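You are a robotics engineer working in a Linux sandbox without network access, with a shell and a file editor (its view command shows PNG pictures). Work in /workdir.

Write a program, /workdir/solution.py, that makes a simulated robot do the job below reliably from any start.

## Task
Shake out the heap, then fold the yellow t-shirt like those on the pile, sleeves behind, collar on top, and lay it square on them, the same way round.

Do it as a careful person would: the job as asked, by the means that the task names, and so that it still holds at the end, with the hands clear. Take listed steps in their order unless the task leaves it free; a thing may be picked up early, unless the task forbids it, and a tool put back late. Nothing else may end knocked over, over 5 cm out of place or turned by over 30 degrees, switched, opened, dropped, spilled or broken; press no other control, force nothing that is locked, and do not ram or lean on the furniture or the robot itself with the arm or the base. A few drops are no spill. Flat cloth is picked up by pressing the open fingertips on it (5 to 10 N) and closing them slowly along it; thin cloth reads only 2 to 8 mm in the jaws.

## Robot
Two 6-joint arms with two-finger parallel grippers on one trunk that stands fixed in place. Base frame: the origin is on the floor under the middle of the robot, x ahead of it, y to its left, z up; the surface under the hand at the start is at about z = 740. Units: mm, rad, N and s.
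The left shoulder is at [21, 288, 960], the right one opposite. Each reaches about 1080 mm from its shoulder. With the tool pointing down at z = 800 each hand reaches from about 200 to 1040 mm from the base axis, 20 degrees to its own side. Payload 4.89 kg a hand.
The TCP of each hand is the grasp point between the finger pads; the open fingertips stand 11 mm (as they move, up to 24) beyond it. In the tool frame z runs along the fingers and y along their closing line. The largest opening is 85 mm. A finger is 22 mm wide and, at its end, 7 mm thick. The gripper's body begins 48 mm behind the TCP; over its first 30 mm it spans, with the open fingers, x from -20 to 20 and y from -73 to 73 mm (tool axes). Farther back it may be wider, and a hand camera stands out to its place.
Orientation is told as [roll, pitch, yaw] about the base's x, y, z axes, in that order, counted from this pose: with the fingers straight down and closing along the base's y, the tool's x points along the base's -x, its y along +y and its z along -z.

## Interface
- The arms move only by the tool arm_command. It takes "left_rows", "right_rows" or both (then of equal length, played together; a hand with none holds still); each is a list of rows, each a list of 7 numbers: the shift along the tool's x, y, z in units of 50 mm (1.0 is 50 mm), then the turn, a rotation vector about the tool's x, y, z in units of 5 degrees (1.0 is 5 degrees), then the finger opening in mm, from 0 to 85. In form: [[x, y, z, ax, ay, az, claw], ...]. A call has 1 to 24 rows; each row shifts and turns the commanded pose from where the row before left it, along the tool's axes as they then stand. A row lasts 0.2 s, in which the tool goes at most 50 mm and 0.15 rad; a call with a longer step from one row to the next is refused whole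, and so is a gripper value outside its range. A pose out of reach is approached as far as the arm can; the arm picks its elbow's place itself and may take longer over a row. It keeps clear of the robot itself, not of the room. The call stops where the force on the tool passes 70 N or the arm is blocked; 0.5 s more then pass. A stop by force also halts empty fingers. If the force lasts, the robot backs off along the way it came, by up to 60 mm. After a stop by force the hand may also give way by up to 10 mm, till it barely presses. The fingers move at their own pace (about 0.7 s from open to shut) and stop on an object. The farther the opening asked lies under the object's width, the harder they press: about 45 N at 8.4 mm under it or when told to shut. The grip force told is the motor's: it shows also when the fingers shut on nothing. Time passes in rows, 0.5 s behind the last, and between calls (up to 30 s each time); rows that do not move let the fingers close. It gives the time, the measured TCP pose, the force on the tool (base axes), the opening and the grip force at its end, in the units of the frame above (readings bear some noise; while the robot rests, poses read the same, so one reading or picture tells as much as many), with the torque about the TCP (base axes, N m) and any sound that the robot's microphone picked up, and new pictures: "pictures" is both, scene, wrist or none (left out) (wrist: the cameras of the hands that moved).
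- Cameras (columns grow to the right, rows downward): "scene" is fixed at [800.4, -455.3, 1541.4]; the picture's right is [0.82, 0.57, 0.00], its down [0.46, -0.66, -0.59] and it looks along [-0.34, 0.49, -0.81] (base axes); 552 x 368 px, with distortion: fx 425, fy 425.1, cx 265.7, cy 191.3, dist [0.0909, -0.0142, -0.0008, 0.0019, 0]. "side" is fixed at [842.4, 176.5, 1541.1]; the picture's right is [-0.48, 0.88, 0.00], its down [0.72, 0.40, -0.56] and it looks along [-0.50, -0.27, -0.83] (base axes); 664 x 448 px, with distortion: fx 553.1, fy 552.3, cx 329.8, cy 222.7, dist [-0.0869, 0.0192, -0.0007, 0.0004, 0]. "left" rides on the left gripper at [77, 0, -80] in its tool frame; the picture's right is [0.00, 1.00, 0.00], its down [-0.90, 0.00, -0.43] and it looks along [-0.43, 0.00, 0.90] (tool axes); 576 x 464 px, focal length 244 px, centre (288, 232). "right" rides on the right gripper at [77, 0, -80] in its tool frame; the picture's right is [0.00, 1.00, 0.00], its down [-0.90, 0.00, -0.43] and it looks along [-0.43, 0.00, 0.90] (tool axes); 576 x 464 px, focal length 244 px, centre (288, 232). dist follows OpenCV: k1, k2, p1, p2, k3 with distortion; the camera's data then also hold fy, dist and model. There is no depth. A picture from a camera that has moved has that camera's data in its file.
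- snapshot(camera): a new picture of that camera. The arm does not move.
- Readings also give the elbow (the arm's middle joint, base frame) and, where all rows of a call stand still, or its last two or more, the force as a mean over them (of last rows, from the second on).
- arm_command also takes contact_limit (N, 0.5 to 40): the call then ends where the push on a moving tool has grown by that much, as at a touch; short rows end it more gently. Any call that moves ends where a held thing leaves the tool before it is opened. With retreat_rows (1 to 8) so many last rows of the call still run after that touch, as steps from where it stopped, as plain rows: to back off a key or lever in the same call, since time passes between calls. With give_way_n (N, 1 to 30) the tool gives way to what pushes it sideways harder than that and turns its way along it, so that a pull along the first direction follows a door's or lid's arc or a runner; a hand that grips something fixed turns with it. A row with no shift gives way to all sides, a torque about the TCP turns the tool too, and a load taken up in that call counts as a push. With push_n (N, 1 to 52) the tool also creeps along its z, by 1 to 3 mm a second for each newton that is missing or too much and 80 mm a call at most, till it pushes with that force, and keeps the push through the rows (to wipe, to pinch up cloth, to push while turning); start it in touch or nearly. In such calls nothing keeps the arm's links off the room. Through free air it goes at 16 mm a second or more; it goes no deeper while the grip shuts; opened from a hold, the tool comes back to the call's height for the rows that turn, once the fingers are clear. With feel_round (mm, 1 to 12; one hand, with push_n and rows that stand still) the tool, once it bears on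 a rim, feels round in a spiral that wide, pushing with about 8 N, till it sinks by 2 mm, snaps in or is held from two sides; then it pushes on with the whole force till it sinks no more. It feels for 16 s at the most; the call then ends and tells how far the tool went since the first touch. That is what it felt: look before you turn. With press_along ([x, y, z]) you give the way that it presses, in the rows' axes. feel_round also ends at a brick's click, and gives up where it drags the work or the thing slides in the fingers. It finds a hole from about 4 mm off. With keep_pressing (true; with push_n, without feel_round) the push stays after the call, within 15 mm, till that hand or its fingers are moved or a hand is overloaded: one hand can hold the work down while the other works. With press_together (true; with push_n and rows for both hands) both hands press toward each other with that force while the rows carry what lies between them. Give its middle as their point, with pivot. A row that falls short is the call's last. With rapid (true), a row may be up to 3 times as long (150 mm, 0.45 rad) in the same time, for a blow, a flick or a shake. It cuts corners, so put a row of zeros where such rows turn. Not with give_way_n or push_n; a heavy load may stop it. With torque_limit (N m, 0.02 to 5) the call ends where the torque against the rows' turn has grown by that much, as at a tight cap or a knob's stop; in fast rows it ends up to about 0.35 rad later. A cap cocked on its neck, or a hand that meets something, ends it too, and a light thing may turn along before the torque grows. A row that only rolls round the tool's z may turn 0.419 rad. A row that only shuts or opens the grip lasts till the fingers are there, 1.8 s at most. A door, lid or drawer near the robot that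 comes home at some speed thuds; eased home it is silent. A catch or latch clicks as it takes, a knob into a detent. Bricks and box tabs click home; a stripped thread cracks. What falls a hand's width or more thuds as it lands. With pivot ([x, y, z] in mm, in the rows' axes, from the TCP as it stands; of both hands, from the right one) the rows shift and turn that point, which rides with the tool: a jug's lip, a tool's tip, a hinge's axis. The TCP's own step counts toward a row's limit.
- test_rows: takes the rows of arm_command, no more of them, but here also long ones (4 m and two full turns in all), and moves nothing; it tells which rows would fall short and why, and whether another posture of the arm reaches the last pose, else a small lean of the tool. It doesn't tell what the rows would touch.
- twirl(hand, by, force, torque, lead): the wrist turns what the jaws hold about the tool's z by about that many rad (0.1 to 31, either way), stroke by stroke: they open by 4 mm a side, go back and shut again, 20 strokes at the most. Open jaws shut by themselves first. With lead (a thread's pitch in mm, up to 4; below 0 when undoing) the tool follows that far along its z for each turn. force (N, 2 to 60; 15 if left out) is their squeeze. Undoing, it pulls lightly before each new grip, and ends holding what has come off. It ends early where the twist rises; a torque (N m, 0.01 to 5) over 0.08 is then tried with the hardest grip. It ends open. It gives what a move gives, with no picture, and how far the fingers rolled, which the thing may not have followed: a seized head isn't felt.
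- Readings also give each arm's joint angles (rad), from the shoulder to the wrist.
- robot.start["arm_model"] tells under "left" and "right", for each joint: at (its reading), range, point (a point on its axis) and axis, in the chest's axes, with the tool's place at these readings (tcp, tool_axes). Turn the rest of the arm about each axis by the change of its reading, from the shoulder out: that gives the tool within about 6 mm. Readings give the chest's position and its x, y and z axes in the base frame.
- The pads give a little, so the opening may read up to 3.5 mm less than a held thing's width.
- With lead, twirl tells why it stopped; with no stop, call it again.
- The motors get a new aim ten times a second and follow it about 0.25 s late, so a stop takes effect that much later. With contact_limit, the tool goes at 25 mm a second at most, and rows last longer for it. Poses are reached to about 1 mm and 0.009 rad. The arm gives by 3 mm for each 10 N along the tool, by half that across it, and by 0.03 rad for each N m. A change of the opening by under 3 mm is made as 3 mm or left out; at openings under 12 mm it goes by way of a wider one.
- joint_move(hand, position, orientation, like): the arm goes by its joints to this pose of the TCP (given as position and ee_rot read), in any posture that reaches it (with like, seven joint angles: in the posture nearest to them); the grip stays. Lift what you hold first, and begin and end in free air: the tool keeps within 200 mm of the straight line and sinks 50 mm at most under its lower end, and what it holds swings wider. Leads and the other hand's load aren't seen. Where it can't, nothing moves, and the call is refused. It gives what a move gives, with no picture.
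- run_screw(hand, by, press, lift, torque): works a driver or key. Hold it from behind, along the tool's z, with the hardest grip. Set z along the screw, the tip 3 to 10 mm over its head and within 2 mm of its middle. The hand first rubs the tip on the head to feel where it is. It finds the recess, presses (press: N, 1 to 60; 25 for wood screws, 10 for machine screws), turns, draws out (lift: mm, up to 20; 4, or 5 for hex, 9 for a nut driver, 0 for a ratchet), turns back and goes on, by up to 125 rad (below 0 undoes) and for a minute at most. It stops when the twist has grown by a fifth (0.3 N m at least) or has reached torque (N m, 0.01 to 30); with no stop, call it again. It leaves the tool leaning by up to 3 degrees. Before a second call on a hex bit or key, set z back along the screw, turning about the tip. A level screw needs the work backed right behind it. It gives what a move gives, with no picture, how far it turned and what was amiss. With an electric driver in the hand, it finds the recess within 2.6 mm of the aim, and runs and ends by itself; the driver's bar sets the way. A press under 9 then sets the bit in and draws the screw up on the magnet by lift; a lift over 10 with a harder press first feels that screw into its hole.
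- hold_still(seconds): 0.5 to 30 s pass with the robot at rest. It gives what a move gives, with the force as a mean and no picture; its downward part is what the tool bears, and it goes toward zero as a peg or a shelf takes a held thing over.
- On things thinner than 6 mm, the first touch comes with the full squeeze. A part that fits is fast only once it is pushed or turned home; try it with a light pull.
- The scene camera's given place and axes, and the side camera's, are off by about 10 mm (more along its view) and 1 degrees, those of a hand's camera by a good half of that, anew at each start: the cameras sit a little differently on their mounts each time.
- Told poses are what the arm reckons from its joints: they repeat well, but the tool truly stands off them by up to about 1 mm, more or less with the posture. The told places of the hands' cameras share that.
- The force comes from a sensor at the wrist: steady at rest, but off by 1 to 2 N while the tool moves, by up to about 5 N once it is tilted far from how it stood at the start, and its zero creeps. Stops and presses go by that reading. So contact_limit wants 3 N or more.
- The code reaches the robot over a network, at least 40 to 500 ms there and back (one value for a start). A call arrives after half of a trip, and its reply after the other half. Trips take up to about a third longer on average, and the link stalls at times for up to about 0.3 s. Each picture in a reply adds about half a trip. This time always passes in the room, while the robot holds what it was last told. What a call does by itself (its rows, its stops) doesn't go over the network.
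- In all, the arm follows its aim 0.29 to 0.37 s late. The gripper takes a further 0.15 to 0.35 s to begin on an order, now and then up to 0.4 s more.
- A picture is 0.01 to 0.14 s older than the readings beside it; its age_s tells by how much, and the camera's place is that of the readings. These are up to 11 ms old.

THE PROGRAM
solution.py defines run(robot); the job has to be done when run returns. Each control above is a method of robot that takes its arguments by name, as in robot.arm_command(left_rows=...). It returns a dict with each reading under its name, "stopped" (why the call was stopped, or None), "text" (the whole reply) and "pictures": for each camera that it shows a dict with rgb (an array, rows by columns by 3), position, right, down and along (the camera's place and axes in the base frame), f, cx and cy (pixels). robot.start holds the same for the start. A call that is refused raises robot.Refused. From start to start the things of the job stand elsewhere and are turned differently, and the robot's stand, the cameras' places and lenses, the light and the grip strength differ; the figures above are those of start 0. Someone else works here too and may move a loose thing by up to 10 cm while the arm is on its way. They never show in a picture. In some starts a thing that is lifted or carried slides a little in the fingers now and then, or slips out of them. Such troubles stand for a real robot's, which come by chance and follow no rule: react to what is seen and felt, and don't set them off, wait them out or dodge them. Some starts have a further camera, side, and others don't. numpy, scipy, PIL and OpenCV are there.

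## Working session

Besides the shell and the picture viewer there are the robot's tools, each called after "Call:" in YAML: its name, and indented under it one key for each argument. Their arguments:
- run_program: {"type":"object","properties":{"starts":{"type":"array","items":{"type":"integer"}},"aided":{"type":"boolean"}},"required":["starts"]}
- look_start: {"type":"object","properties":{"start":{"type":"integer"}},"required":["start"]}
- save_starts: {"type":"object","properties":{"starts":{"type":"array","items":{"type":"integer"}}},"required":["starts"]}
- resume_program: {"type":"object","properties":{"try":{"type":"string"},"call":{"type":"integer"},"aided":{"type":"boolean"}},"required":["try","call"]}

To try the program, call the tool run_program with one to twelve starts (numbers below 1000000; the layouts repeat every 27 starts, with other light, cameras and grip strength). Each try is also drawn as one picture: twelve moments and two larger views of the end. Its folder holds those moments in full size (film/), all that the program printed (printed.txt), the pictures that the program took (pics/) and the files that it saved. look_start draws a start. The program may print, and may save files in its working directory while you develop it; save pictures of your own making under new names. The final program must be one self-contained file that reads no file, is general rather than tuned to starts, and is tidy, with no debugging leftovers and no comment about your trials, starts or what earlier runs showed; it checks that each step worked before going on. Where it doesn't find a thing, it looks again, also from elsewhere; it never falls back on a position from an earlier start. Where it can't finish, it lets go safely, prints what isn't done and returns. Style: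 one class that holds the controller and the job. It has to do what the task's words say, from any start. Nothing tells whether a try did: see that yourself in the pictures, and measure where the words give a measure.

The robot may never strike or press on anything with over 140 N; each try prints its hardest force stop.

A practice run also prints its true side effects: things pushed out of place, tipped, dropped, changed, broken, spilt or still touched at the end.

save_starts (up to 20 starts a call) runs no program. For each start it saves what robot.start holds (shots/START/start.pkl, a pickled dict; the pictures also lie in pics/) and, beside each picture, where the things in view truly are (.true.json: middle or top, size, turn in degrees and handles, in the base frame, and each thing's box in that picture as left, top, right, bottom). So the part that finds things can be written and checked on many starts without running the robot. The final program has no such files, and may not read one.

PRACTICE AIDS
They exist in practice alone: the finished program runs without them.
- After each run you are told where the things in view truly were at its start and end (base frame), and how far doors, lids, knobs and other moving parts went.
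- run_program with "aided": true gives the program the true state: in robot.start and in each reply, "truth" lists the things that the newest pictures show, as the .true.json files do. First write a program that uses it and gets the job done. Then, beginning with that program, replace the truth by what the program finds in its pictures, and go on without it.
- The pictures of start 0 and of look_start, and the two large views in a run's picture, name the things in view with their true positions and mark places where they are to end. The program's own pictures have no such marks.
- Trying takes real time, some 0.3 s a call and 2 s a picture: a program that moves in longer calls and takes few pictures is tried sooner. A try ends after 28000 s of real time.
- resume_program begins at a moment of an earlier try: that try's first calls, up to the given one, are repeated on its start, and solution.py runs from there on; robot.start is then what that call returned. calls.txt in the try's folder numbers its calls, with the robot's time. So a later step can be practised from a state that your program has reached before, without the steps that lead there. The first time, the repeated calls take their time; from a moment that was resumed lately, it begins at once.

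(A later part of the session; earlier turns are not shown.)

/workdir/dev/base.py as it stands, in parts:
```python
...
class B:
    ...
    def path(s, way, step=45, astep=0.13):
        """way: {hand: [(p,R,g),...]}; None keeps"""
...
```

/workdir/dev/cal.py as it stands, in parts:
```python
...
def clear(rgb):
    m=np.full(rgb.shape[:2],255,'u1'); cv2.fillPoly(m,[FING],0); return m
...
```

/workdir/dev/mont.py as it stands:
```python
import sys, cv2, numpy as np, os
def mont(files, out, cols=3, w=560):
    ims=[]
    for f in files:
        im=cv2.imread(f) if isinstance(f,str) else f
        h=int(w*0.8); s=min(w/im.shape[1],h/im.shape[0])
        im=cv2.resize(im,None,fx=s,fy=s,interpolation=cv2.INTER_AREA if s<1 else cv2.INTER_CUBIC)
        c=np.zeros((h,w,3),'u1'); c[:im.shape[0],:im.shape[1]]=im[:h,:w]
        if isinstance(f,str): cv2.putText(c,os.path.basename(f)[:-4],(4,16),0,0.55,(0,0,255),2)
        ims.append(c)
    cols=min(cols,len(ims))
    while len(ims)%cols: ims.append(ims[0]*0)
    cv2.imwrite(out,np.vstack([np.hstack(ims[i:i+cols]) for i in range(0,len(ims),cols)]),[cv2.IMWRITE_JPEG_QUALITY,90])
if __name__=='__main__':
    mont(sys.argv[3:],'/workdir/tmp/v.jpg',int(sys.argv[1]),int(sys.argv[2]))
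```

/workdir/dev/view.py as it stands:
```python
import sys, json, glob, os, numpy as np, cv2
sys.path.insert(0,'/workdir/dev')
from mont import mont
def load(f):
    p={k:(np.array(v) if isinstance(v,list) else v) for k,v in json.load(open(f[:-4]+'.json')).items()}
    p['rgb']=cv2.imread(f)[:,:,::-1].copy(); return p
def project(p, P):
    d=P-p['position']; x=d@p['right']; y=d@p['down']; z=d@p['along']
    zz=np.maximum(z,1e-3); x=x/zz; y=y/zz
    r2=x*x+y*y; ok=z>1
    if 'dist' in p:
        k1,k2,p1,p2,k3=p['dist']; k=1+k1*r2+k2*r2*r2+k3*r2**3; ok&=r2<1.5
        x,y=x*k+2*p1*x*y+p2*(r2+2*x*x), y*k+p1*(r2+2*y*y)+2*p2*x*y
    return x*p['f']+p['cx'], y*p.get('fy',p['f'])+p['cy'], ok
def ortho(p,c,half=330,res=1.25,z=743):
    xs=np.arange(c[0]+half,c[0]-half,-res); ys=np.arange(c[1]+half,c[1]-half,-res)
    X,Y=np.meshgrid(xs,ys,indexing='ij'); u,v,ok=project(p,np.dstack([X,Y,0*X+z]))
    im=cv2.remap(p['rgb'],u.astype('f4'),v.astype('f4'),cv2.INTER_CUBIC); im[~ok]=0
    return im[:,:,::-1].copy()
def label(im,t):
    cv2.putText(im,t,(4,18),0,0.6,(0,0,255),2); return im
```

```bash
cd /workdir; cat dev/e3.py; echo ------; cat dev/e4.py; echo ------; cat dev/e6.py
```

```text
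def run(robot):
    b = B(robot); t = tee(robot.start); k = startno()//27
    c = V(*t['centre'][:2]); s = sorted([V(*q[:2]) for q in t['own_corners'][2:]], key=lambda q: -q[1])
    G = {}; Y = {}
    for h, q in zip(H, s):
        d = unit(c-q); G[h] = q+[10,-4,2][k%3]*d; Y[h] = rot(wrap(az(d)-90))
    pinch(b, G, Y, 40, 900, steps=[(0,),(20,0)][k//3%2])
    m = V(780, -150)
    b.go(**{h: [(P3(G[h], 900),), (P3(m+sg*V(0, 150), 1150), rot(0))] for h, sg in zip(H, (1, -1))})
    stretch(b)
    both(b, [(-80,0,40),(-80,0,40),(0,0,-30),(0,0,-30),(-80,0,40),(-80,0,40),(0,0,-30),(0,0,-30),(0,0,0)], rapid=True, pictures='scene')
    w = (b.p('left')-b.p('right'))[1]/2
    b.go(**{h: [(P3(V(420,m[1]+sg*w), 790),), (P3(V(400,m[1]+sg*w), 772),)] for h, sg in zip(H, (1, -1))})
    b.grip(left=50, right=50)
    r = b.go(left=[(b.p('left')+V(0,0,100),), ([600,-30,1130], rot(0,10,180), 85)], right=[(b.p('right')+V(0,0,100),), ([600,-300,1130], rot(0,10,180), 85)], pictures='both')
    t = tee(r); s = sorted([V(*q[:2]) for q in t['own_corners'][:2]], key=lambda q: -q[1]); c = V(*t['centre'][:2])
    for h, q in zip(H, s):
        d = unit(c-q); G[h] = q+[15,8][k%2]*d; Y[h] = rot(wrap(az(d)-90))
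    pinch(b, G, Y, 40, 860, steps=[(0,),(20,0)][k//3%2], pictures='wrist')
    m = V(760, -150)
    b.go(**{h: [(P3(G[h], 900),), (P3(m+sg*V(0, 120), 1190), rot(0))] for h, sg in zip(H, (1, -1))})
    stretch(b, 100)
    both(b, [(-80,0,40),(-80,0,40),(0,0,-30),(0,0,-30),(-80,0,40),(-80,0,40),(0,0,-30),(0,0,-30),(0,0,0)], rapid=True, pictures='scene')
    w = (b.p('left')-b.p('right'))[1]/2
    b.go(**{h: [(P3(V(380,m[1]+sg*w), 800),), (P3(V(330,m[1]+sg*w), 772),)] for h, sg in zip(H, (1, -1))})
    b.grip(left=50, right=50)
    r = b.go(left=[(b.p('left')+V(0,0,100),), ([600,-30,1130], rot(0,10,180), 85)], right=[(b.p('right')+V(0,0,100),), ([600,-300,1130], rot(0,10,180), 85)], pictures='both')
------
SG = dict(left=1, right=-1)
def look(b, c, hands=H):
    way = {h: [(b.p(h)+V(0,0,80), None), ([c[0]-30, c[1]+(0 if h=='left' else -330), 1120], rot(0,8,180), 85)] for h in H}
    return b.go(**way, pictures='wrist')
def shake(b, pictures=None):
    both(b, [(-70,0,35),(-70,0,0),(70,0,-35),(70,0,0)]*2+[(0,0,0)]*2, rapid=True, pictures=pictures)
def release(b, D, g=22):
    b.play({h: [(b.p(h), b.R(h), g)] for h in D})
    b.go(step=15, **{h: [(b.p(h)+P3(D[h]*22, 8),), (b.p(h)+P3(D[h]*35, 50),)] for h in D})
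def run(robot):
    b = B(robot); t = tee(robot.start); k = startno()//27
    c = V(*t['centre'][:2]); s = sorted([V(*q[:2]) for q in t['own_corners'][2:]], key=lambda q: -q[1])
    G = {}; Y = {}
    for h, q in zip(H, s):
        d = unit(c-q); G[h] = q+5*d; Y[h] = rot(wrap(az(d)-90))
    pinch(b, G, Y, 40, 900)
    m = V(700, -170)
    b.go(**{h: [(P3(G[h], 900),), (P3(m+SG[h]*V(0, 170), 1130), rot(0))] for h in H})
    stretch(b)
    w = (b.p('left')-b.p('right'))[1]/2
    b.go(**{h: [(P3(V(420,m[1]+SG[h]*w), 790),), (P3(V(400,m[1]+SG[h]*w), 772),)] for h in H})
    b.grip(left=40, right=40)
    t = tee(look(b, (560,-150)))
    # hem
    s = sorted([V(*q[:2]) for q in t['own_corners'][:2]], key=lambda q: -q[1]); c = V(*t['centre'][:2])
    u = unit(s[0]-s[1]); n = perp(u); n = n*np.sign(n@(c-s[0]))
    for h, q in zip(H, s):
        G[h] = q+[0, 8, -5][k%3]*n-SG[h]*u*14; Y[h] = rot(wrap(az(n)-90, 0 if h=='right' else -180))
    pinch(b, G, Y, 36, 830, pictures='wrist')
    w = np.linalg.norm(G['left']-G['right'])/2; m = V(700, -160)
    Y = {h: rot(-90*SG[h]) for h in H}
    top = {h: P3(m+SG[h]*V(0, w), 1230) for h in H}
    b.go(**{h: [(P3(G[h], 850),), (top[h], lean(h, top[h]+V(0,0,20), Y[h]))] for h in H})
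    shake(b, 'scene')
    T = [35, 0, 50, 20][k//3%4]
    E = {h: tilt(Y[h], T, V(1,0)) for h in H}
    b.go(step=35, **{h: [(at(V(370,m[1]+SG[h]*w), 50, E[h]), E[h]), (at(V(300,m[1]+SG[h]*w), 12, E[h]),)] for h in H})
    release(b, {h: V(-1,0) for h in H})
    t = tee(look(b, (520,-150)))
    # side folds
    hem = sorted([V(*q[:2]) for q in t['own_corners'][:2]], key=lambda q: -q[1]); neck = V(*t['neck'][:2])
    o = (hem[0]+hem[1])/2; a = unit(neck-o); u = perp(a)
    for i, sg in enumerate((1, -1)):
        hc = sorted([V(*q[:2]) for q in t['own_corners'][:2]], key=lambda q: -q[1])[i]
        sl = sorted([V(*q[:2]) for q in t['own_corners'][2:]], key=lambda q: -q[1])[i]
        hs, hh = (('left', 'right'), ('right', 'left'))[i]
        G = {hs: sl-sg*u*15-a*15, hh: hc-sg*u*4+a*15}
        Y = {hs: rot(wrap(az(u)-90)+180*0), hh: rot(wrap(az(u)-90))}
        pinch(b, G, Y, 36, 850)
        F = 88
        goal = {hs: o+a*315+sg*u*(2*F-235), hh: o+a*15+sg*u*(2*F-152)}
        way = {h: [] for h in H}
        for f in np.linspace(0, 1, 9)[1:]:
            for h in H:
                xy = G[h]+(goal[h]-G[h])*(1-np.cos(np.pi*f))/2; r = np.linalg.norm(goal[h]-G[h])/2
                Q = tilt(Y[h], 30*f, sg*u)
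                way[h].append((at(xy, np.sin(np.pi*f)*r*0.7+14*f, Q), Q))
        b.go(step=30, **way)
        release(b, {h: -sg*u for h in H})
        t = tee(look(b, (520,-150)))
    # half fold
    hc = [V(*q[:2]) for q in t['own_corners'][:2]]; neck = V(*t['neck'][:2])
    o = o+a*(((hc[0]+hc[1])/2-o)@a); L = (neck-o)@a
    hands = H if k%2 == 0 else ('left',)
    G = {h: o+a*6+(SG[h]*u*66 if len(hands) == 2 else 0) for h in hands}
    Y = {h: tilt(rot(az(a)-90*SG[h]), 10 if len(hands) == 2 else 0, -SG[h]*u) for h in hands}
    pinch(b, G, Y, 40, 850)
    way = {h: [] for h in hands}; span = L-12
    for f in np.linspace(0, 1, 11)[1:]:
        for h in hands:
            Q = tilt(Y[h], 30*f, -a)
            way[h].append((at(G[h]+a*span*(1-np.cos(np.pi*f))/2, np.sin(np.pi*f)*span*0.35+22*f, Q), Q))
    b.go(step=35, **way)
    release(b, {h: a for h in hands})
    t = tee(look(b, (600,-150)))
    # transfer
    cs = np.array(t['corners'])[:, :2]; e = np.sort((cs-o)@a)[:2].mean()
    print('corners', t['corners'], 'e', e, file=b.f)
    h = 'right'; g = 60
    mid = o+u*(((cs-o)@u).mean())+a*e
    b.go(left=[([560,250,1100], rot(0))])
    Yr = rot(wrap(az(a)-90, 0))
    pinch(b, {h: mid+a*15}, {h: Yr}, g, 850, pictures='wrist')
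    pile = [x for x in robot.start['truth'] if 'blue' in x['name']][0]
    pc = V(*pile['centre'][:2]); pa = V(np.cos(np.radians(pile['yaw']+90)), np.sin(np.radians(pile['yaw']+90)))
    b.go(step=25, right=[(P3(mid+a*60, 880),), (P3(mid+a*140, 1040),)], pictures='scene')
    # hand turns half round so that the collar half comes on top
    Yn = rot(az(pa)-90); Ym = rot(az(pa))
    b.go(right=[(P3((mid+a*140+pc)/2, 1060), Ym), (P3(pc+pa*110, 1060), Yn)], pictures='scene')
    b.snap('side')
    Q = tilt(Yn, 35, pa)
    b.go(step=25, right=[(at(pc+pa*100, 42+215, Yn), Yn), (at(pc-pa*40, 42+80, Q), Q), (at(pc-pa*90, 42+14, Q), Q)])
    release(b, {h: -pa}, 35)
    b.go(right=[(b.p(h)+V(0,0,100),), (P3(pc+V(20,0), 1000), rot(0,15,180), 85)], pictures='both')
    b.snap('side')
------
def run(robot):
    b = B(robot); seen = {t['name']: t for t in robot.start['truth']}; views = [(h, robot.start['pictures'][h], b.p(h), b.R(h)) for h in H]
    def shot(**w):
        r = b.go(**{h: [w[h], (None,), (None,), (None,)] for h in w}, pictures='wrist'); seen.update({t['name']: t for t in r['truth']})
        for h in w: views.append((h, r['pictures'][h], b.p(h), b.R(h)))
    mid = (b.p('left')[1]+b.p('right')[1])/2; y = dict(left=min(mid+220, 450), right=mid-220)
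    for x, z, yaw, t in ((520,1180,0,0),(560,1180,50,15),(560,1180,-50,15),(600,1020,0,-20)):
        shot(**{h: ([x, y[h], z], rot(yaw, t, yaw)) for h in H})
    for name, z in (('yellow tie-dyed t-shirt', 1000), ('folded blue t-shirt', 980)):
        if name not in seen: continue
        c = V(*seen[name]['centre'][:2]); h = 'left' if c[1] > 0 else 'right'; base = V(60, 420 if h == 'left' else -420); a = az(c-base)
        b.go(**{k: [([480, 420 if k == 'left' else -420, 1100], rot(0))] for k in H})
        for dy in (-60, 60):
            p = P3(base+unit(c-base)*min(np.linalg.norm(c-base), 800), z); R = lean(h, p, rot(a+dy, -10, a+dy))
            shot(**{h: (p, R)})
    pickle.dump((views, seen), open('data.pkl', 'wb'))
```

```bash
cd /workdir; ls start0/pics; ls runs/007_start54 runs/007_start54/pics runs/007_start54/film; ls runs/009_start2 runs/009_start2/pics; cat runs/007_start54/log.txt | cut -c1-220 | head -80
```

```text
000_left.json
000_left.png
000_right.json
000_right.png
000_scene.json
000_scene.png
000_side.json
000_side.png
runs/007_start54:
calls.txt
film
film.png
log.txt
pics
printed.txt
solution.py

runs/007_start54/film:
00_0s.png
01_14s.png
02_28s.png
03_35s.png
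04_46s.png
05_58s.png
06_72s.png
07_84s.png
08_97s.png
09_106s.png
10_113s.png
11_124s.png

runs/007_start54/pics:
000_left.json
000_left.png
000_right.json
000_right.png
000_scene.json
000_scene.png
000_side.json
000_side.png
009_left.json
009_left.png
009_right.json
009_right.png
012_left.json
012_left.png
012_right.json
012_right.png
015_scene.json
015_scene.png
020_left.json
020_left.png
020_right.json
020_right.png
029_left.json
029_left.png
029_right.json
029_right.png
036_left.json
036_left.png
036_right.json
036_right.png
045_left.json
045_left.png
045_right.json
045_right.png
050_right.json
050_right.png
051_scene.json
051_scene.png
054_scene.json
054_scene.png
055_side.json
055_side.png
059_right.json
059_right.png
059_scene.json
059_scene.png
060_side.json
060_side.png
runs/009_start2:
cal.pkl
calls.txt
data.pkl
film
film.png
log.txt
pics
printed.txt
solution.py

runs/009_start2/pics:
000_left.json
000_left.png
000_right.json
000_right.png
000_scene.json
000_scene.png
000_side.json
000_side.png
001_left.json
001_left.png
001_right.json
001_right.png
002_left.json
002_left.png
002_right.json
002_right.png
004_left.json
004_left.png
004_right.json
004_right.png
005_left.json
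005_left.png
005_right.json
005_right.png
008_left.json
008_left.png
010_left.json
010_left.png
#1 t=2.8 real=11.1 l [642.6, 43.0, 767.8] g=40.0 F=[0.1, -0.5, 0.3] r [678.6, -145.7, 768.9] g=40.0 F=[0.1, -0.4, 1.5] 
    T [[732, -81, 742], [661, -66, 741], [641, 47, 741], [680, -151, 741], [579, -8, 749]] 838.0 0.2
#2 t=9.2 real=145.0 l [643.4, 42.5, 766.9] g=4.8 F=[-0.1, 0.1, 8.4] r [678.9, -145.3, 768.5] g=7.2 F=[1.1, 0.6, 7.7] 
    T [[732, -81, 742], [662, -66, 742], [638, 42, 744], [678, -147, 741], [577, -12, 750]] 831.0 0.2
#3 t=12.1 real=62.4 l [700.5, -1.5, 1125.5] g=4.3 F=[-0.2, -0.2, -0.4] r [701.2, -340.7, 1126.9] g=6.5 F=[-0.1, 0.3, -0.4] 
    T [[716, -375, 839], [738, -78, 802], [696, -1, 1102], [699, -342, 1098], [680, -200, 976]] 1120.0 0.21
#4 t=14.5 real=39.1 l [700.9, 27.5, 1126.0] g=4.8 F=[-0.4, -3.1, -0.5] r [701.3, -370.2, 1126.1] g=6.5 F=[0.3, 2.3, -0.5] stopped in row 8 (right hand): the force on the tool changed by as much as was asked; the commande
    T [[724, -364, 837], [702, -64, 824], [696, 28, 1103], [699, -371, 1098], [685, -196, 1005]] 1120.0 0.18
#5 t=17.5 real=60.1 l [398.8, 30.3, 773.7] g=4.8 F=[-0.5, -3.5, 0.4] r [399.5, -368.1, 772.7] g=6.5 F=[1.0, 2.6, 2.1] 
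    T [[655, -367, 742], [640, -62, 742], [393, 31, 751], [398, -369, 744], [467, -197, 744]] 778.0 0.67
#6 t=19.1 real=33.5 l [397.9, 30.9, 773.7] g=40.0 F=[-0.2, 0.0, 0.4] r [399.7, -368.5, 772.1] g=40.4 F=[0.2, -0.2, 0.2] 
    T [[651, -366, 742], [641, -60, 742], [388, 28, 748], [398, -366, 753], [472, -194, 745]] 779.0 0.67
#7 t=22.0 real=23.2 l [529.2, -149.9, 1120.2] g=84.8 F=[-0.2, -0.5, 0.4] r [530.2, -479.9, 1119.8] g=85.2 F=[0.0, -0.2, -0.1] 
    T [[651, -366, 742], [641, -60, 742], [387, 29, 748], [397, -368, 754], [471, -194, 745]] 779.0 0.67
#8 t=26.0 real=11.0 l [646.9, -73.2, 768.3] g=36.4 F=[-0.1, -0.4, 0.2] r [655.1, -353.2, 767.9] g=36.8 F=[0.7, -0.1, -0.3] 
    T [[651, -367, 742], [641, -61, 742], [387, 29, 748], [397, -368, 754], [471, -194, 745]] 779.0 0.67
#9 t=28.3 real=39.9 l [646.7, -73.8, 766.5] g=3.6 F=[-0.5, -1.2, 7.6] r [655.0, -353.7, 765.8] g=1.9 F=[-1.5, -0.1, 6.7] 
    T [[656, -366, 741], [647, -62, 743], [387, 30, 748], [396, -368, 754], [476, -197, 743]] 778.0 0.68
#10 t=31.5 real=61.0 l [698.9, -21.8, 1226.3] g=3.1 F=[0.5, -0.2, -1.6] r [700.1, -300.2, 1226.4] g=1.9 F=[0.4, -0.1, -0.6] 
    T [[700, -313, 1202], [705, -13, 1202], [740, 39, 887], [708, -303, 878], [725, -127, 792]] 1222.0 0.16
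#11 t=35.5 real=62.6 l [698.8, -21.5, 1225.6] g=3.1 F=[0.5, -0.2, -1.1] r [701.1, -300.7, 1226.4] g=1.9 F=[-0.1, -0.1, -1.0] 
    T [[701, -313, 1202], [705, -12, 1202], [645, 25, 886], [635, -287, 883], [619, -125, 796]] 1222.0 0.31
#12 t=39.2 real=62.0 l [399.6, -21.2, 862.8] g=3.1 F=[0.5, -1.2, -0.7] r [407.6, -299.7, 870.8] g=1.9 F=[0.3, -0.3, -0.5] 
    ["right hand out of reach, approached as far as the arm can: row 14 (row 14: the arm would meet the robot's body; short by 13.0 mm and 0.017 rad)"]
    T [[420, -312, 849], [413, -10, 843], [631, 14, 748], [609, -316, 752], [665, -123, 744]] 859.0 0.53
#13 t=40.9 real=20.7 l [399.5, -21.2, 862.9] g=22.3 F=[0.5, -1.2, -0.6] r [407.7, -299.7, 870.9] g=22.1 F=[0.5, -0.2, -0.6] 
    T [[363, -245, 774], [400, -29, 777], [631, 14, 748], [609, -316, 752], [665, -123, 744]] 790.0 0.59
#14 t=41.9 real=9.7 l [388.3, -21.7, 866.6] g=22.3 F=[0.7, -0.5, -1.3] r [407.7, -299.7, 870.9] g=22.1 F=[0.3, -0.3, -0.7] 
    ["right hand out of reach, approached as far as the arm can: row 1 (row 1: the arm would meet the robot's body; short by 12.0 mm and 0.0 rad)"]
    T [[363, -246, 775], [400, -30, 777], [631, 14, 748], [609, -316, 752], [665, -123, 744]] 790.0 0.59
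#15 t=46.0 real=7.1 l [490.7, -150.3, 1119.9] g=84.8 F=[-0.7, 0.4, 0.2] r [490.8, -479.3, 1121.2] g=85.2 F=[-0.2, 0.3, -0.3] 
    T [[363, -246, 775], [400, -30, 777], [631, 14, 748], [609, -316, 752], [665, -123, 744]] 790.0 0.59
#16 t=49.8 real=15.5 l [616.6, -3.0, 768.3] g=36.0 F=[-0.8, -0.2, 3.5] r [415.5, -32.7, 768.7] g=36.4 F=[-0.6, 0.1, 0.5] 
    T [[363, -245, 774], [406, -29, 754], [629, 16, 743], [609, -316, 752], [665, -123, 743]] 788.0 0.59
#17 t=52.8 real=65.3 l [616.8, -2.7, 769.3] g=6.5 F=[-0.5, -0.3, 7.3] r [416.5, -33.3, 767.5] g=4.0 F=[-0.5, -0.6, 7.5] 
    T [[364, -234, 774], [400, -27, 755], [628, 3, 741], [609, -312, 752], [665, -113, 743]] 786.0 0.56
#18 t=56.0 real=80.8 l [678.8, -158.8, 819.0] g=4.8 F=[-14.6, 1.7, -0.6] r [402.2, -111.4, 793.6] g=4.0 F=[14.7, -3.4, 1.6] 
    ['left hand out of reach, approached as far as the arm can: row 11 (row 11: joint 3 at its end (1 is at the shoulder); short by 7.0 mm and 0.017 rad)']
    T [[365, -232, 774], [390, -94, 784], [692, -143, 791], [608, -313, 752], [675, -129, 745]] 811.0 0.42
#19 t=58.4 real=47.5 l [675.3, -159.1, 818.6] g=22.1 F=[-1.0, -1.8, 1.4] r [405.5, -111.9, 794.9] g=21.6 F=[0.8, -0.4, -0.4] 
    T [[365, -235, 775], [389, -92, 787], [675, -143, 787], [608, -313, 752], [671, -127, 742]] 799.0 0.43
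#20 t=59.4 real=11.7 l [679.1, -162.5, 821.3] g=22.1 F=[-0.7, -1.5, 0.4] r [398.1, -121.4, 794.7] g=21.6 F=[1.0, 0.1, -0.4] 
    ['left hand out of reach, approached as far as the arm can: row 1 (row 1: joint 3 at its end (1 is at the shoulder); short by 8.0 mm and 0.0 rad)']
    T [[365, -235, 776], [376, -102, 780], [675, -143, 787], [608, -313, 752], [671, -127, 742]] 799.0 0.43
#21 t=60.7 real=15.9 l [677.8, -161.9, 840.8] g=22.1 F=[-0.2, -1.6, 0.5] r [398.6, -121.8, 834.9] g=21.6 F=[1.1, -0.4, -0.6] 
    ['left hand out of reach, approached as far as the arm can: row 1 (row 1: joint 3 at its end (1 is at the shoulder); short by 20.0 mm and 0.0 rad)']
    T [[366, -235, 776], [370, -128, 753], [675, -144, 785], [608, -313, 752], [671, -127, 742]] 799.0 0.43
#22 t=62.5 real=13.2 l [590.5, -184.1, 845.4] g=36.0 F=[30.5, -10.2, -1.4] r [460.4, -184.0, 840.9] g=36.0 F=[-30.4, 9.2, 2.1] 
    ['left hand out of reach, approached as far as the arm can: row 3 (row 3: the arm would meet the other arm; short by 31.0 mm and 0.035 rad)', 'right hand out of reach, approached as far as the arm can: row 3 (row 3: 
    T [[366, -235, 776], [370, -128, 753], [675, -144, 785], [608, -313, 752], [671, -127, 742]] 799.0 0.43
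#23 t=64.7 real=3.6 l [590.5, -181.4, 837.4] g=0.0 F=[30.5, -10.1, -1.3] r [459.3, -181.8, 833.1] g=0.0 F=[-30.7, 8.3, 2.3] 
    T [[366, -235, 776], [370, -128, 753], [675, -144, 785], [608, -313, 752], [671, -127, 742]] 799.0 0.43
#24 t=65.6 real=3.0 l [590.3, -181.9, 838.8] g=0.0 F=[-0.1, -0.9, 1.2] r [460.7, -182.3, 833.3] g=0.0 F=[-0.3, 0.0, -0.3] stopped in row 1 (left hand): the arm was blocked (hand on the other arm); the commanded pose is n
    ['left hand out of reach, approached as far as the arm can: row 1 (row 1: the arm would meet the other arm; short by 20.0 mm and 0.035 rad)', 'right hand out of reach, approached as far as the arm can: row 1 (row 1: 
    T [[366, -235, 776], [370, -128, 753], [675, -144, 785], [608, -313, 752], [671, -127, 742]] 799.0 0.43
#25 t=67.1 real=1.5 l [590.7, -181.8, 837.5] g=22.1 F=[-0.6, -0.6, 1.0] r [459.9, -182.3, 832.9] g=22.1 F=[0.5, -0.1, -0.3] 
    ['stops so far: 1']
    T [[366, -235, 776], [370, -128, 753], [675, -144, 785], [608, -313, 752], [671, -127, 742]] 799.0 0.43
#26 t=69.0 real=3.4 l [588.7, -146.9, 888.3] g=22.1 F=[-0.6, -0.8, 1.2] r [457.5, -147.5, 883.4] g=22.1 F=[0.7, -0.3, -0.4] 
    ['stops so far: 1']
    T [[366, -235, 776], [370, -128, 753], [675, -144, 785], [608, -313, 752], [671, -127, 742]] 799.0 0.43
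#27 t=72.0 real=5.9 l [490.2, -149.8, 1119.0] g=84.8 F=[-0.5, -0.8, 0.1] r [489.9, -479.8, 1119.2] g=85.2 F=[0.0, 0.8, -0.3] 
    ['stops so far: 1']
    T [[366, -235, 776], [370, -128, 753], [675, -144, 785], [608, -313, 752], [671, -127, 742]] 799.0 0.43
#28 t=76.0 real=12.0 l [368.7, -72.1, 768.0] g=40.8 F=[-0.2, 0.1, -0.2] r [376.0, -206.1, 767.6] g=39.6 F=[0.4, 0.1, 0.3] 
    ['stops so far: 1']
    T [[366, -235, 775], [371, -128, 754], [675, -144, 786], [608, -313, 752], [671, -127, 742]] 798.0 0.44
#29 t=78.3 real=37.0 l [369.2, -73.9, 766.2] g=2.4 F=[0.4, -0.3, 6.1] r [376.9, -205.0, 766.9] g=3.1 F=[1.1, 1.0, 9.1] 
    ['stops so far: 1']
    T [[352, -227, 775], [356, -133, 756], [660, -141, 788], [607, -313, 753], [662, -122, 742]] 798.0 0.43
#30 t=82.5 real=80.1 l [672.3, -50.6, 778.5] g=1.9 F=[0.3, -1.1, 0.8] r [678.9, -192.8, 778.4] g=3.1 F=[0.2, 1.2, 0.7] 
    ['stops so far: 1']
    T [[635, -196, 759], [685, -115, 757], [691, -145, 747], [608, -312, 752], [672, -123, 742]] 798.0 0.22
#31 t=84.0 real=28.2 l [672.2, -50.8, 778.1] g=22.1 F=[0.6, -0.2, 0.3] r [678.8, -193.0, 778.3] g=22.1 F=[0.3, -0.2, 0.5] 
    ['stops so far: 1']
    T [[633, -195, 761], [679, -113, 768], [688, -141, 757], [608, -312, 752], [672, -123, 742]] 796.0 0.24
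#32 t=85.8 real=21.3 l [707.8, -48.9, 827.9] g=22.1 F=[0.2, -0.3, -0.2] r [714.4, -191.9, 828.5] g=22.1 F=[0.6, -0.2, 0.6] 
    ['stops so far: 1']
    T [[633, -196, 761], [680, -113, 768], [688, -142, 756], [608, -312, 752], [672, -123, 742]] 798.0 0.24
#33 t=90.5 real=7.5 l [569.7, -148.8, 1120.1] g=85.2 F=[0.2, -0.3, 0.4] r [570.5, -480.4, 1119.7] g=84.8 F=[0.2, 0.3, 0.0] 
```

View /workdir/start0/pics/000_scene.png

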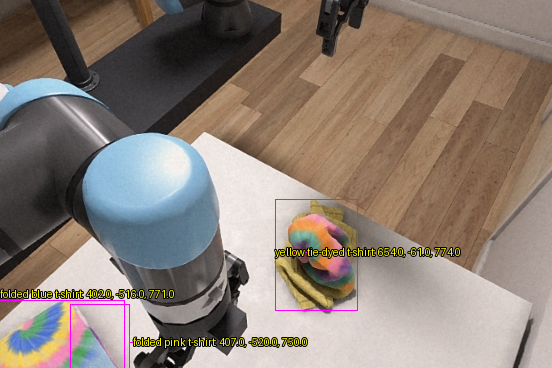

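```bash
cd /workdir; cat > tmp/a.py <<'E'
import sys,glob; sys.path.insert(0,'dev')
from view import *
ims=[]
for d in sorted(glob.glob('runs/007_*')):
    fs=sorted(glob.glob(d+'/pics/*_left.png'))
    for f in (fs[1],fs[3],fs[4]):
        p=load(f); ims.append(label(ortho(p,(560,-150),330,1.6),d[9:]+f[-13:-9]))
mont(ims[:18],'tmp/v.jpg',6,330)
mont(ims[18:],'tmp/v2.jpg',6,330)
E
python3 tmp/a.py
```

```text
(no output)
```

View /workdir/tmp/v.jpg

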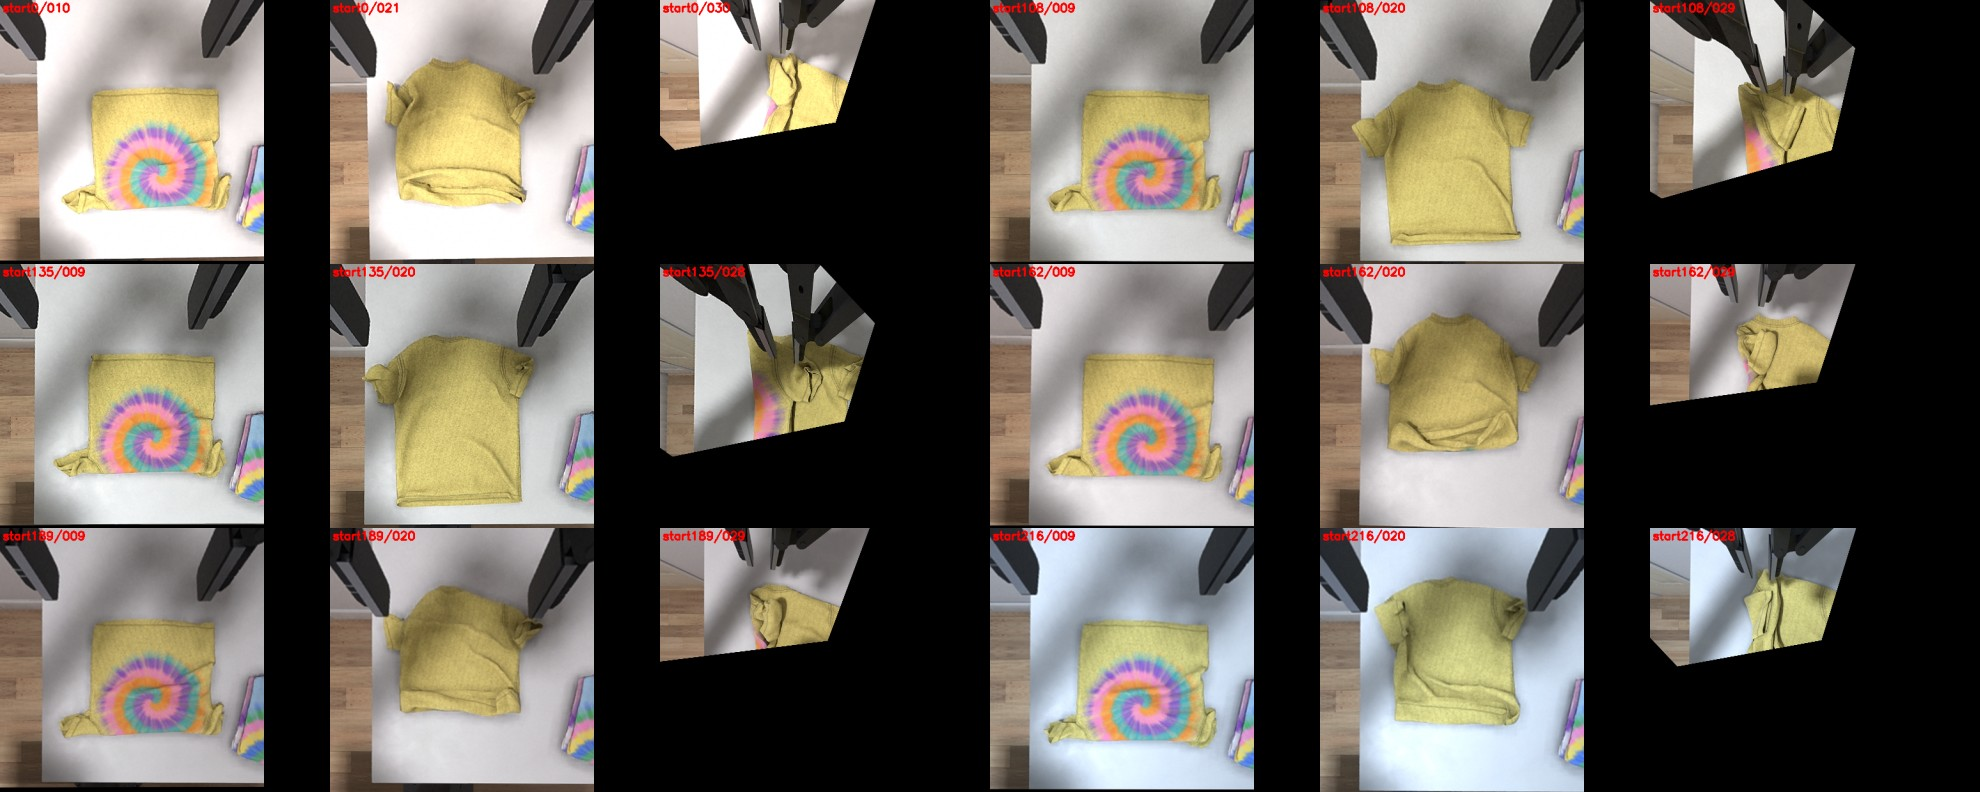

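```bash
cd /workdir; cat > tmp/a.py <<'E'
import sys,glob,pickle; sys.path.insert(0,'dev')
from view import *
from cal import clear
ims=[]
xs=np.arange(1400,0,-5.); ys=np.arange(1050,-1050,-5.)
X,Y=np.meshgrid(xs,ys,indexing='ij')
for f in sorted(glob.glob('runs/009_*/cal.pkl')):
    v,seen=pickle.load(open(f,'rb')); S=[]
    for h,p in v[:10]:
        u,w,ok=project(p,np.dstack([X,Y,0*X+740])); u=u.astype('f4'); w=w.astype('f4')
        im=cv2.remap(p['rgb'],u,w,cv2.INTER_LINEAR).astype('f4'); m=cv2.remap(clear(p['rgb']),u,w,cv2.INTER_NEAREST)
        im[(m==0)|~ok]=np.nan; S.append(im)
    import warnings; warnings.simplefilter('ignore')
    im=np.nan_to_num(np.nanmedian(S,0)).astype('u1')[:,:,::-1].copy()
    ims.append(label(im,f[9:16]))
cv2.imwrite('tmp/v.jpg',np.vstack([np.hstack(ims[i:i+4]) for i in range(0,12,4)]))
E
python3 tmp/a.py; python3 dev/mont.py 5 390 runs/009_start19/pics/00[0-9]_{left,right}.png 2>/dev/null; ls runs/009_start19/pics/*.png; python3 tmp/a.py; cp tmp/v.jpg tmp/v1.jpg; python3 dev/mont.py 5 390 $(ls runs/009_start19/pics/*.png | grep -v -e scene -e side)
```

```text
runs/009_start19/pics/000_left.png
runs/009_start19/pics/000_right.png
runs/009_start19/pics/000_scene.png
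runs/009_start19/pics/000_side.png
runs/009_start19/pics/001_left.png
runs/009_start19/pics/001_right.png
runs/009_start19/pics/002_left.png
runs/009_start19/pics/002_right.png
runs/009_start19/pics/004_left.png
runs/009_start19/pics/004_right.png
runs/009_start19/pics/005_left.png
runs/009_start19/pics/005_right.png
runs/009_start19/pics/008_right.png
runs/009_start19/pics/010_right.png
```

View /workdir/tmp/v1.jpg

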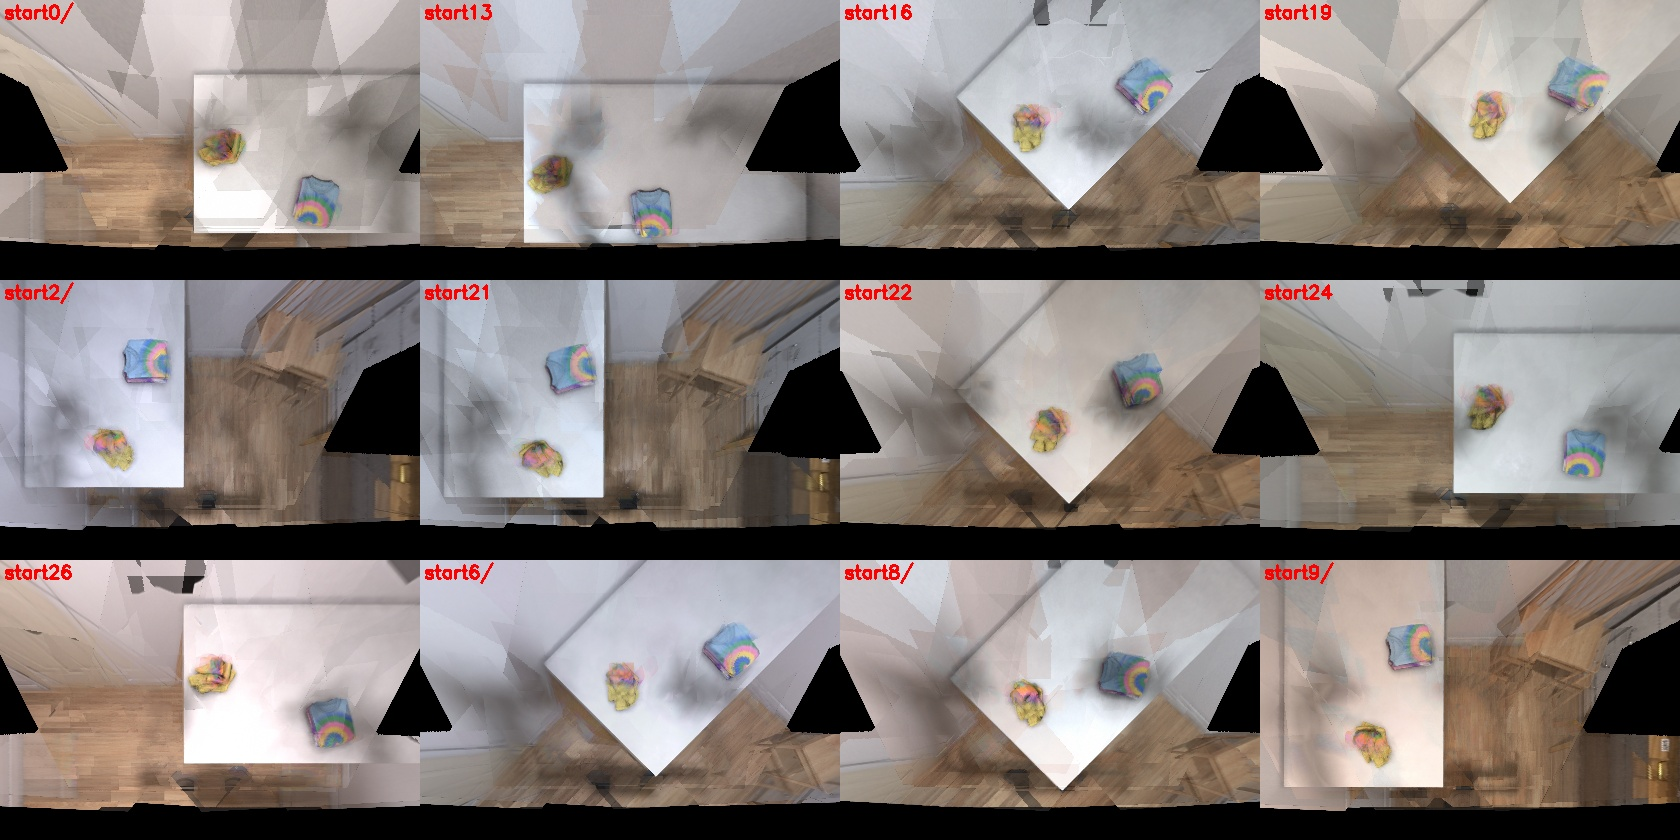

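View /workdir/tmp/v.jpg

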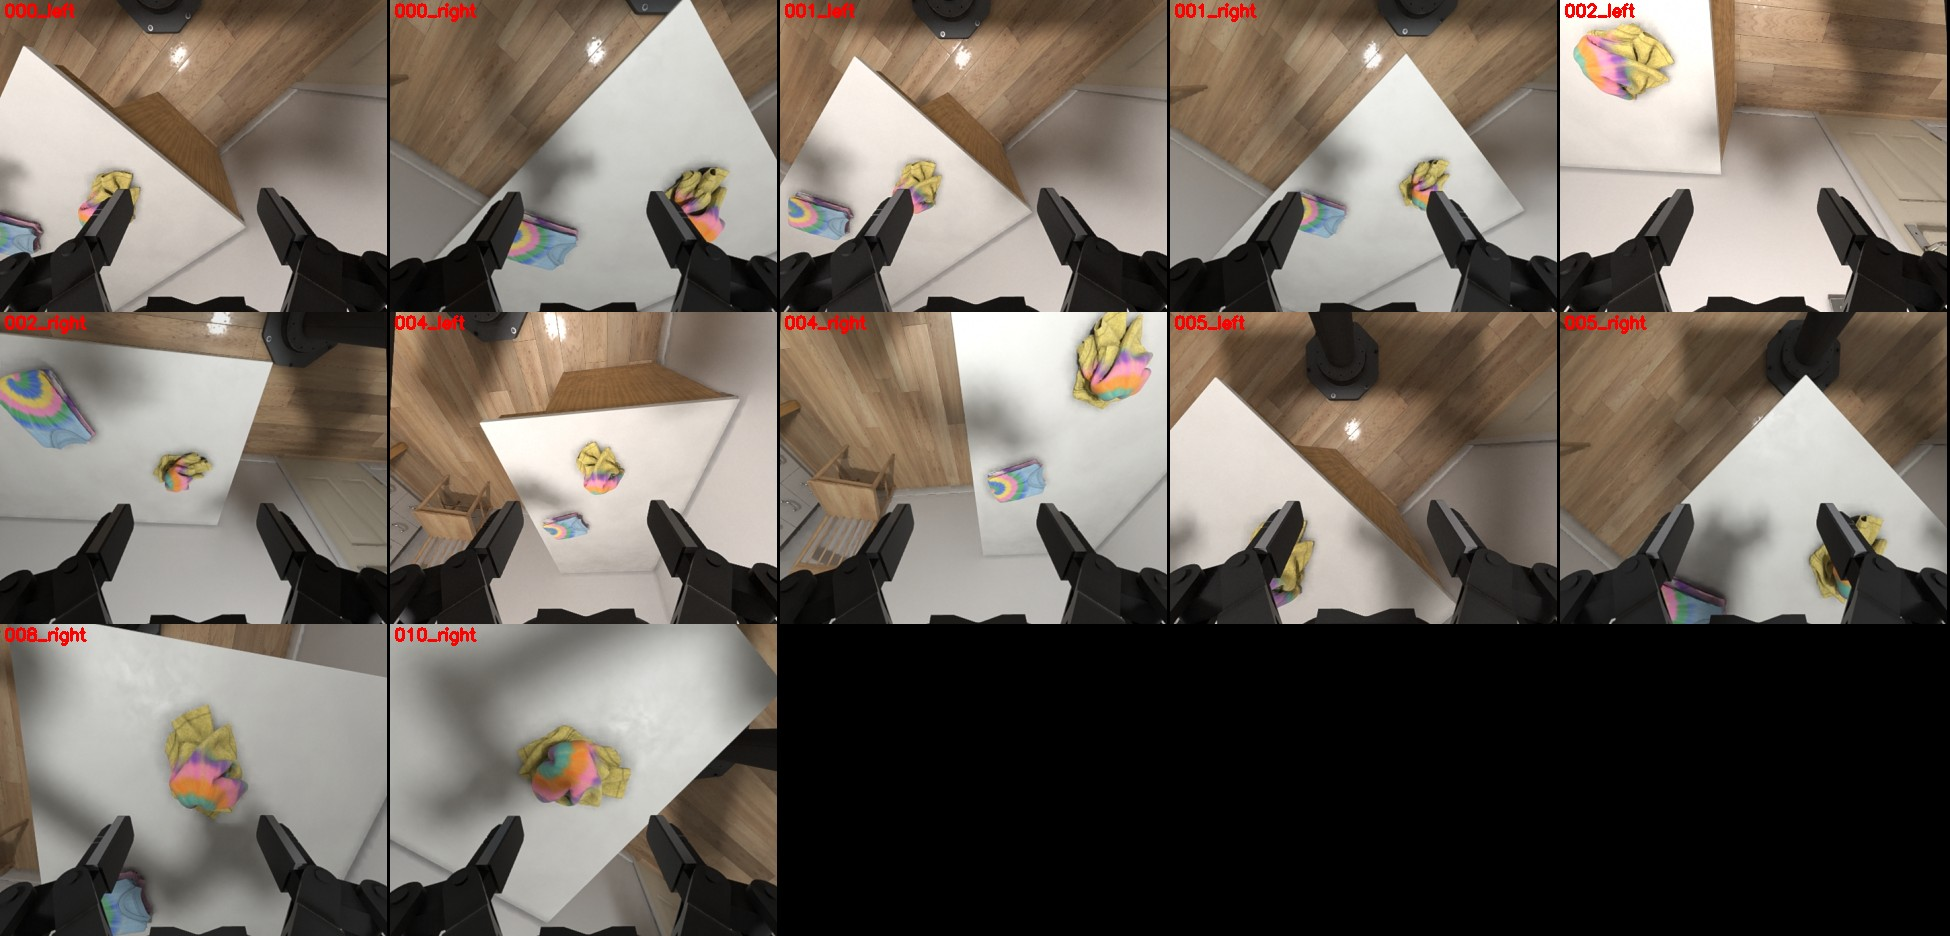

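```bash
cd /workdir; cat > tmp/a.py <<'E'
import sys,glob; sys.path.insert(0,'dev')
from view import *
ims=[]
for d in sorted(glob.glob('runs/007_*')):
    fs=sorted(glob.glob(d+'/pics/*_left.png'))
    p=load(fs[3]); ims.append(label(ortho(p,(540,-160),290,1.2),d[9:]))
cv2.imwrite('tmp/v.jpg',np.vstack([np.hstack(ims[i:i+4]) for i in range(0,12,4)]))
E
python3 tmp/a.py; for s in 24 26; do cat runs/009_start$s/printed.txt | head -20; done; python3 - <<'E'
import pickle
for s in (24,26):
    v,seen=pickle.load(open(f'/workdir/runs/009_start{s}/data.pkl','rb'))
    print({k:t['centre'] for k,t in seen.items()})
    st=pickle.load(open(f'/workdir/shots/{s}/start.pkl','rb')); print([ (t['name'],t['centre']) for t in st.get('truth',[])], list(st.keys())[:40])
E
ls shots/24 shots/24/pics; cat shots/24/pics/*scene.true.json | head -c 1500
```

```text
{'yellow tie-dyed t-shirt': [757.0, -83.0, 774.0], 'folded blue t-shirt': [536.0, -553.0, 771.0], 'folded pink t-shirt': [543.0, -557.0, 750.0]}
[] ['stopped', 'text', 'time_s', 'left_position', 'left_ee_rot', 'left_wrist_force', 'left_moment', 'left_finger_gap', 'left_grip_force', 'left_joint angles', 'left_elbow', 'right_position', 'right_ee_rot', 'right_wrist_force', 'right_moment', 'right_finger_gap', 'right_grip_force', 'right_joint angles', 'right_elbow', 'chest position', 'chest axes', 'pictures', 'arm_model']
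{'yellow tie-dyed t-shirt': [811.0, -11.0, 774.0], 'folded blue t-shirt': [587.0, -581.0, 771.0], 'folded pink t-shirt': [594.0, -573.0, 750.0]}
[] ['stopped', 'text', 'time_s', 'left_position', 'left_ee_rot', 'left_wrist_force', 'left_moment', 'left_finger_gap', 'left_grip_force', 'left_joint angles', 'left_elbow', 'right_position', 'right_ee_rot', 'right_wrist_force', 'right_moment', 'right_finger_gap', 'right_grip_force', 'right_joint angles', 'right_elbow', 'chest position', 'chest axes', 'pictures', 'arm_model']
shots/24:
pics
start.pkl

shots/24/pics:
000_left.json
000_left.png
000_left.true.json
000_right.json
000_right.png
000_right.true.json
000_scene.json
000_scene.png
000_scene.true.json
000_side.json
000_side.png
000_side.true.json
{"time_s": 0.0, "things": [{"name": "yellow tie-dyed t-shirt", "centre": [757.0, -83.0, 774.0], "corners": [[646.0, -70.0, 776.0], [861.0, -143.0, 744.0], [869.0, -91.0, 747.0], [664.0, 1.0, 751.0]], "top_z": 857.0, "own_corners": [[827.0, -42.0, 742.0], [766.0, -82.0, 741.0], [672.0, -13.0, 741.0], [838.0, -129.0, 741.0]], "lies_open": 0.2, "neck": [667.0, -97.0, 748.0], "box": [318, 292, 441, 386]}, {"name": "folded blue t-shirt", "centre": [536.0, -553.0, 771.0], "size": [189.0, 229.0, 21.0], "yaw": -95.0, "tilt": 0, "foot_top_z": [761.0, 782.0], "box": [21, 376, 59, 387]}, {"name": "folded pink t-shirt", "centre": [543.0, -557.0, 750.0], "size": [189.0, 229.0, 21.0], "yaw": -96.0, "tilt": 0, "foot_top_z": [738.0, 762.0]}]}
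```

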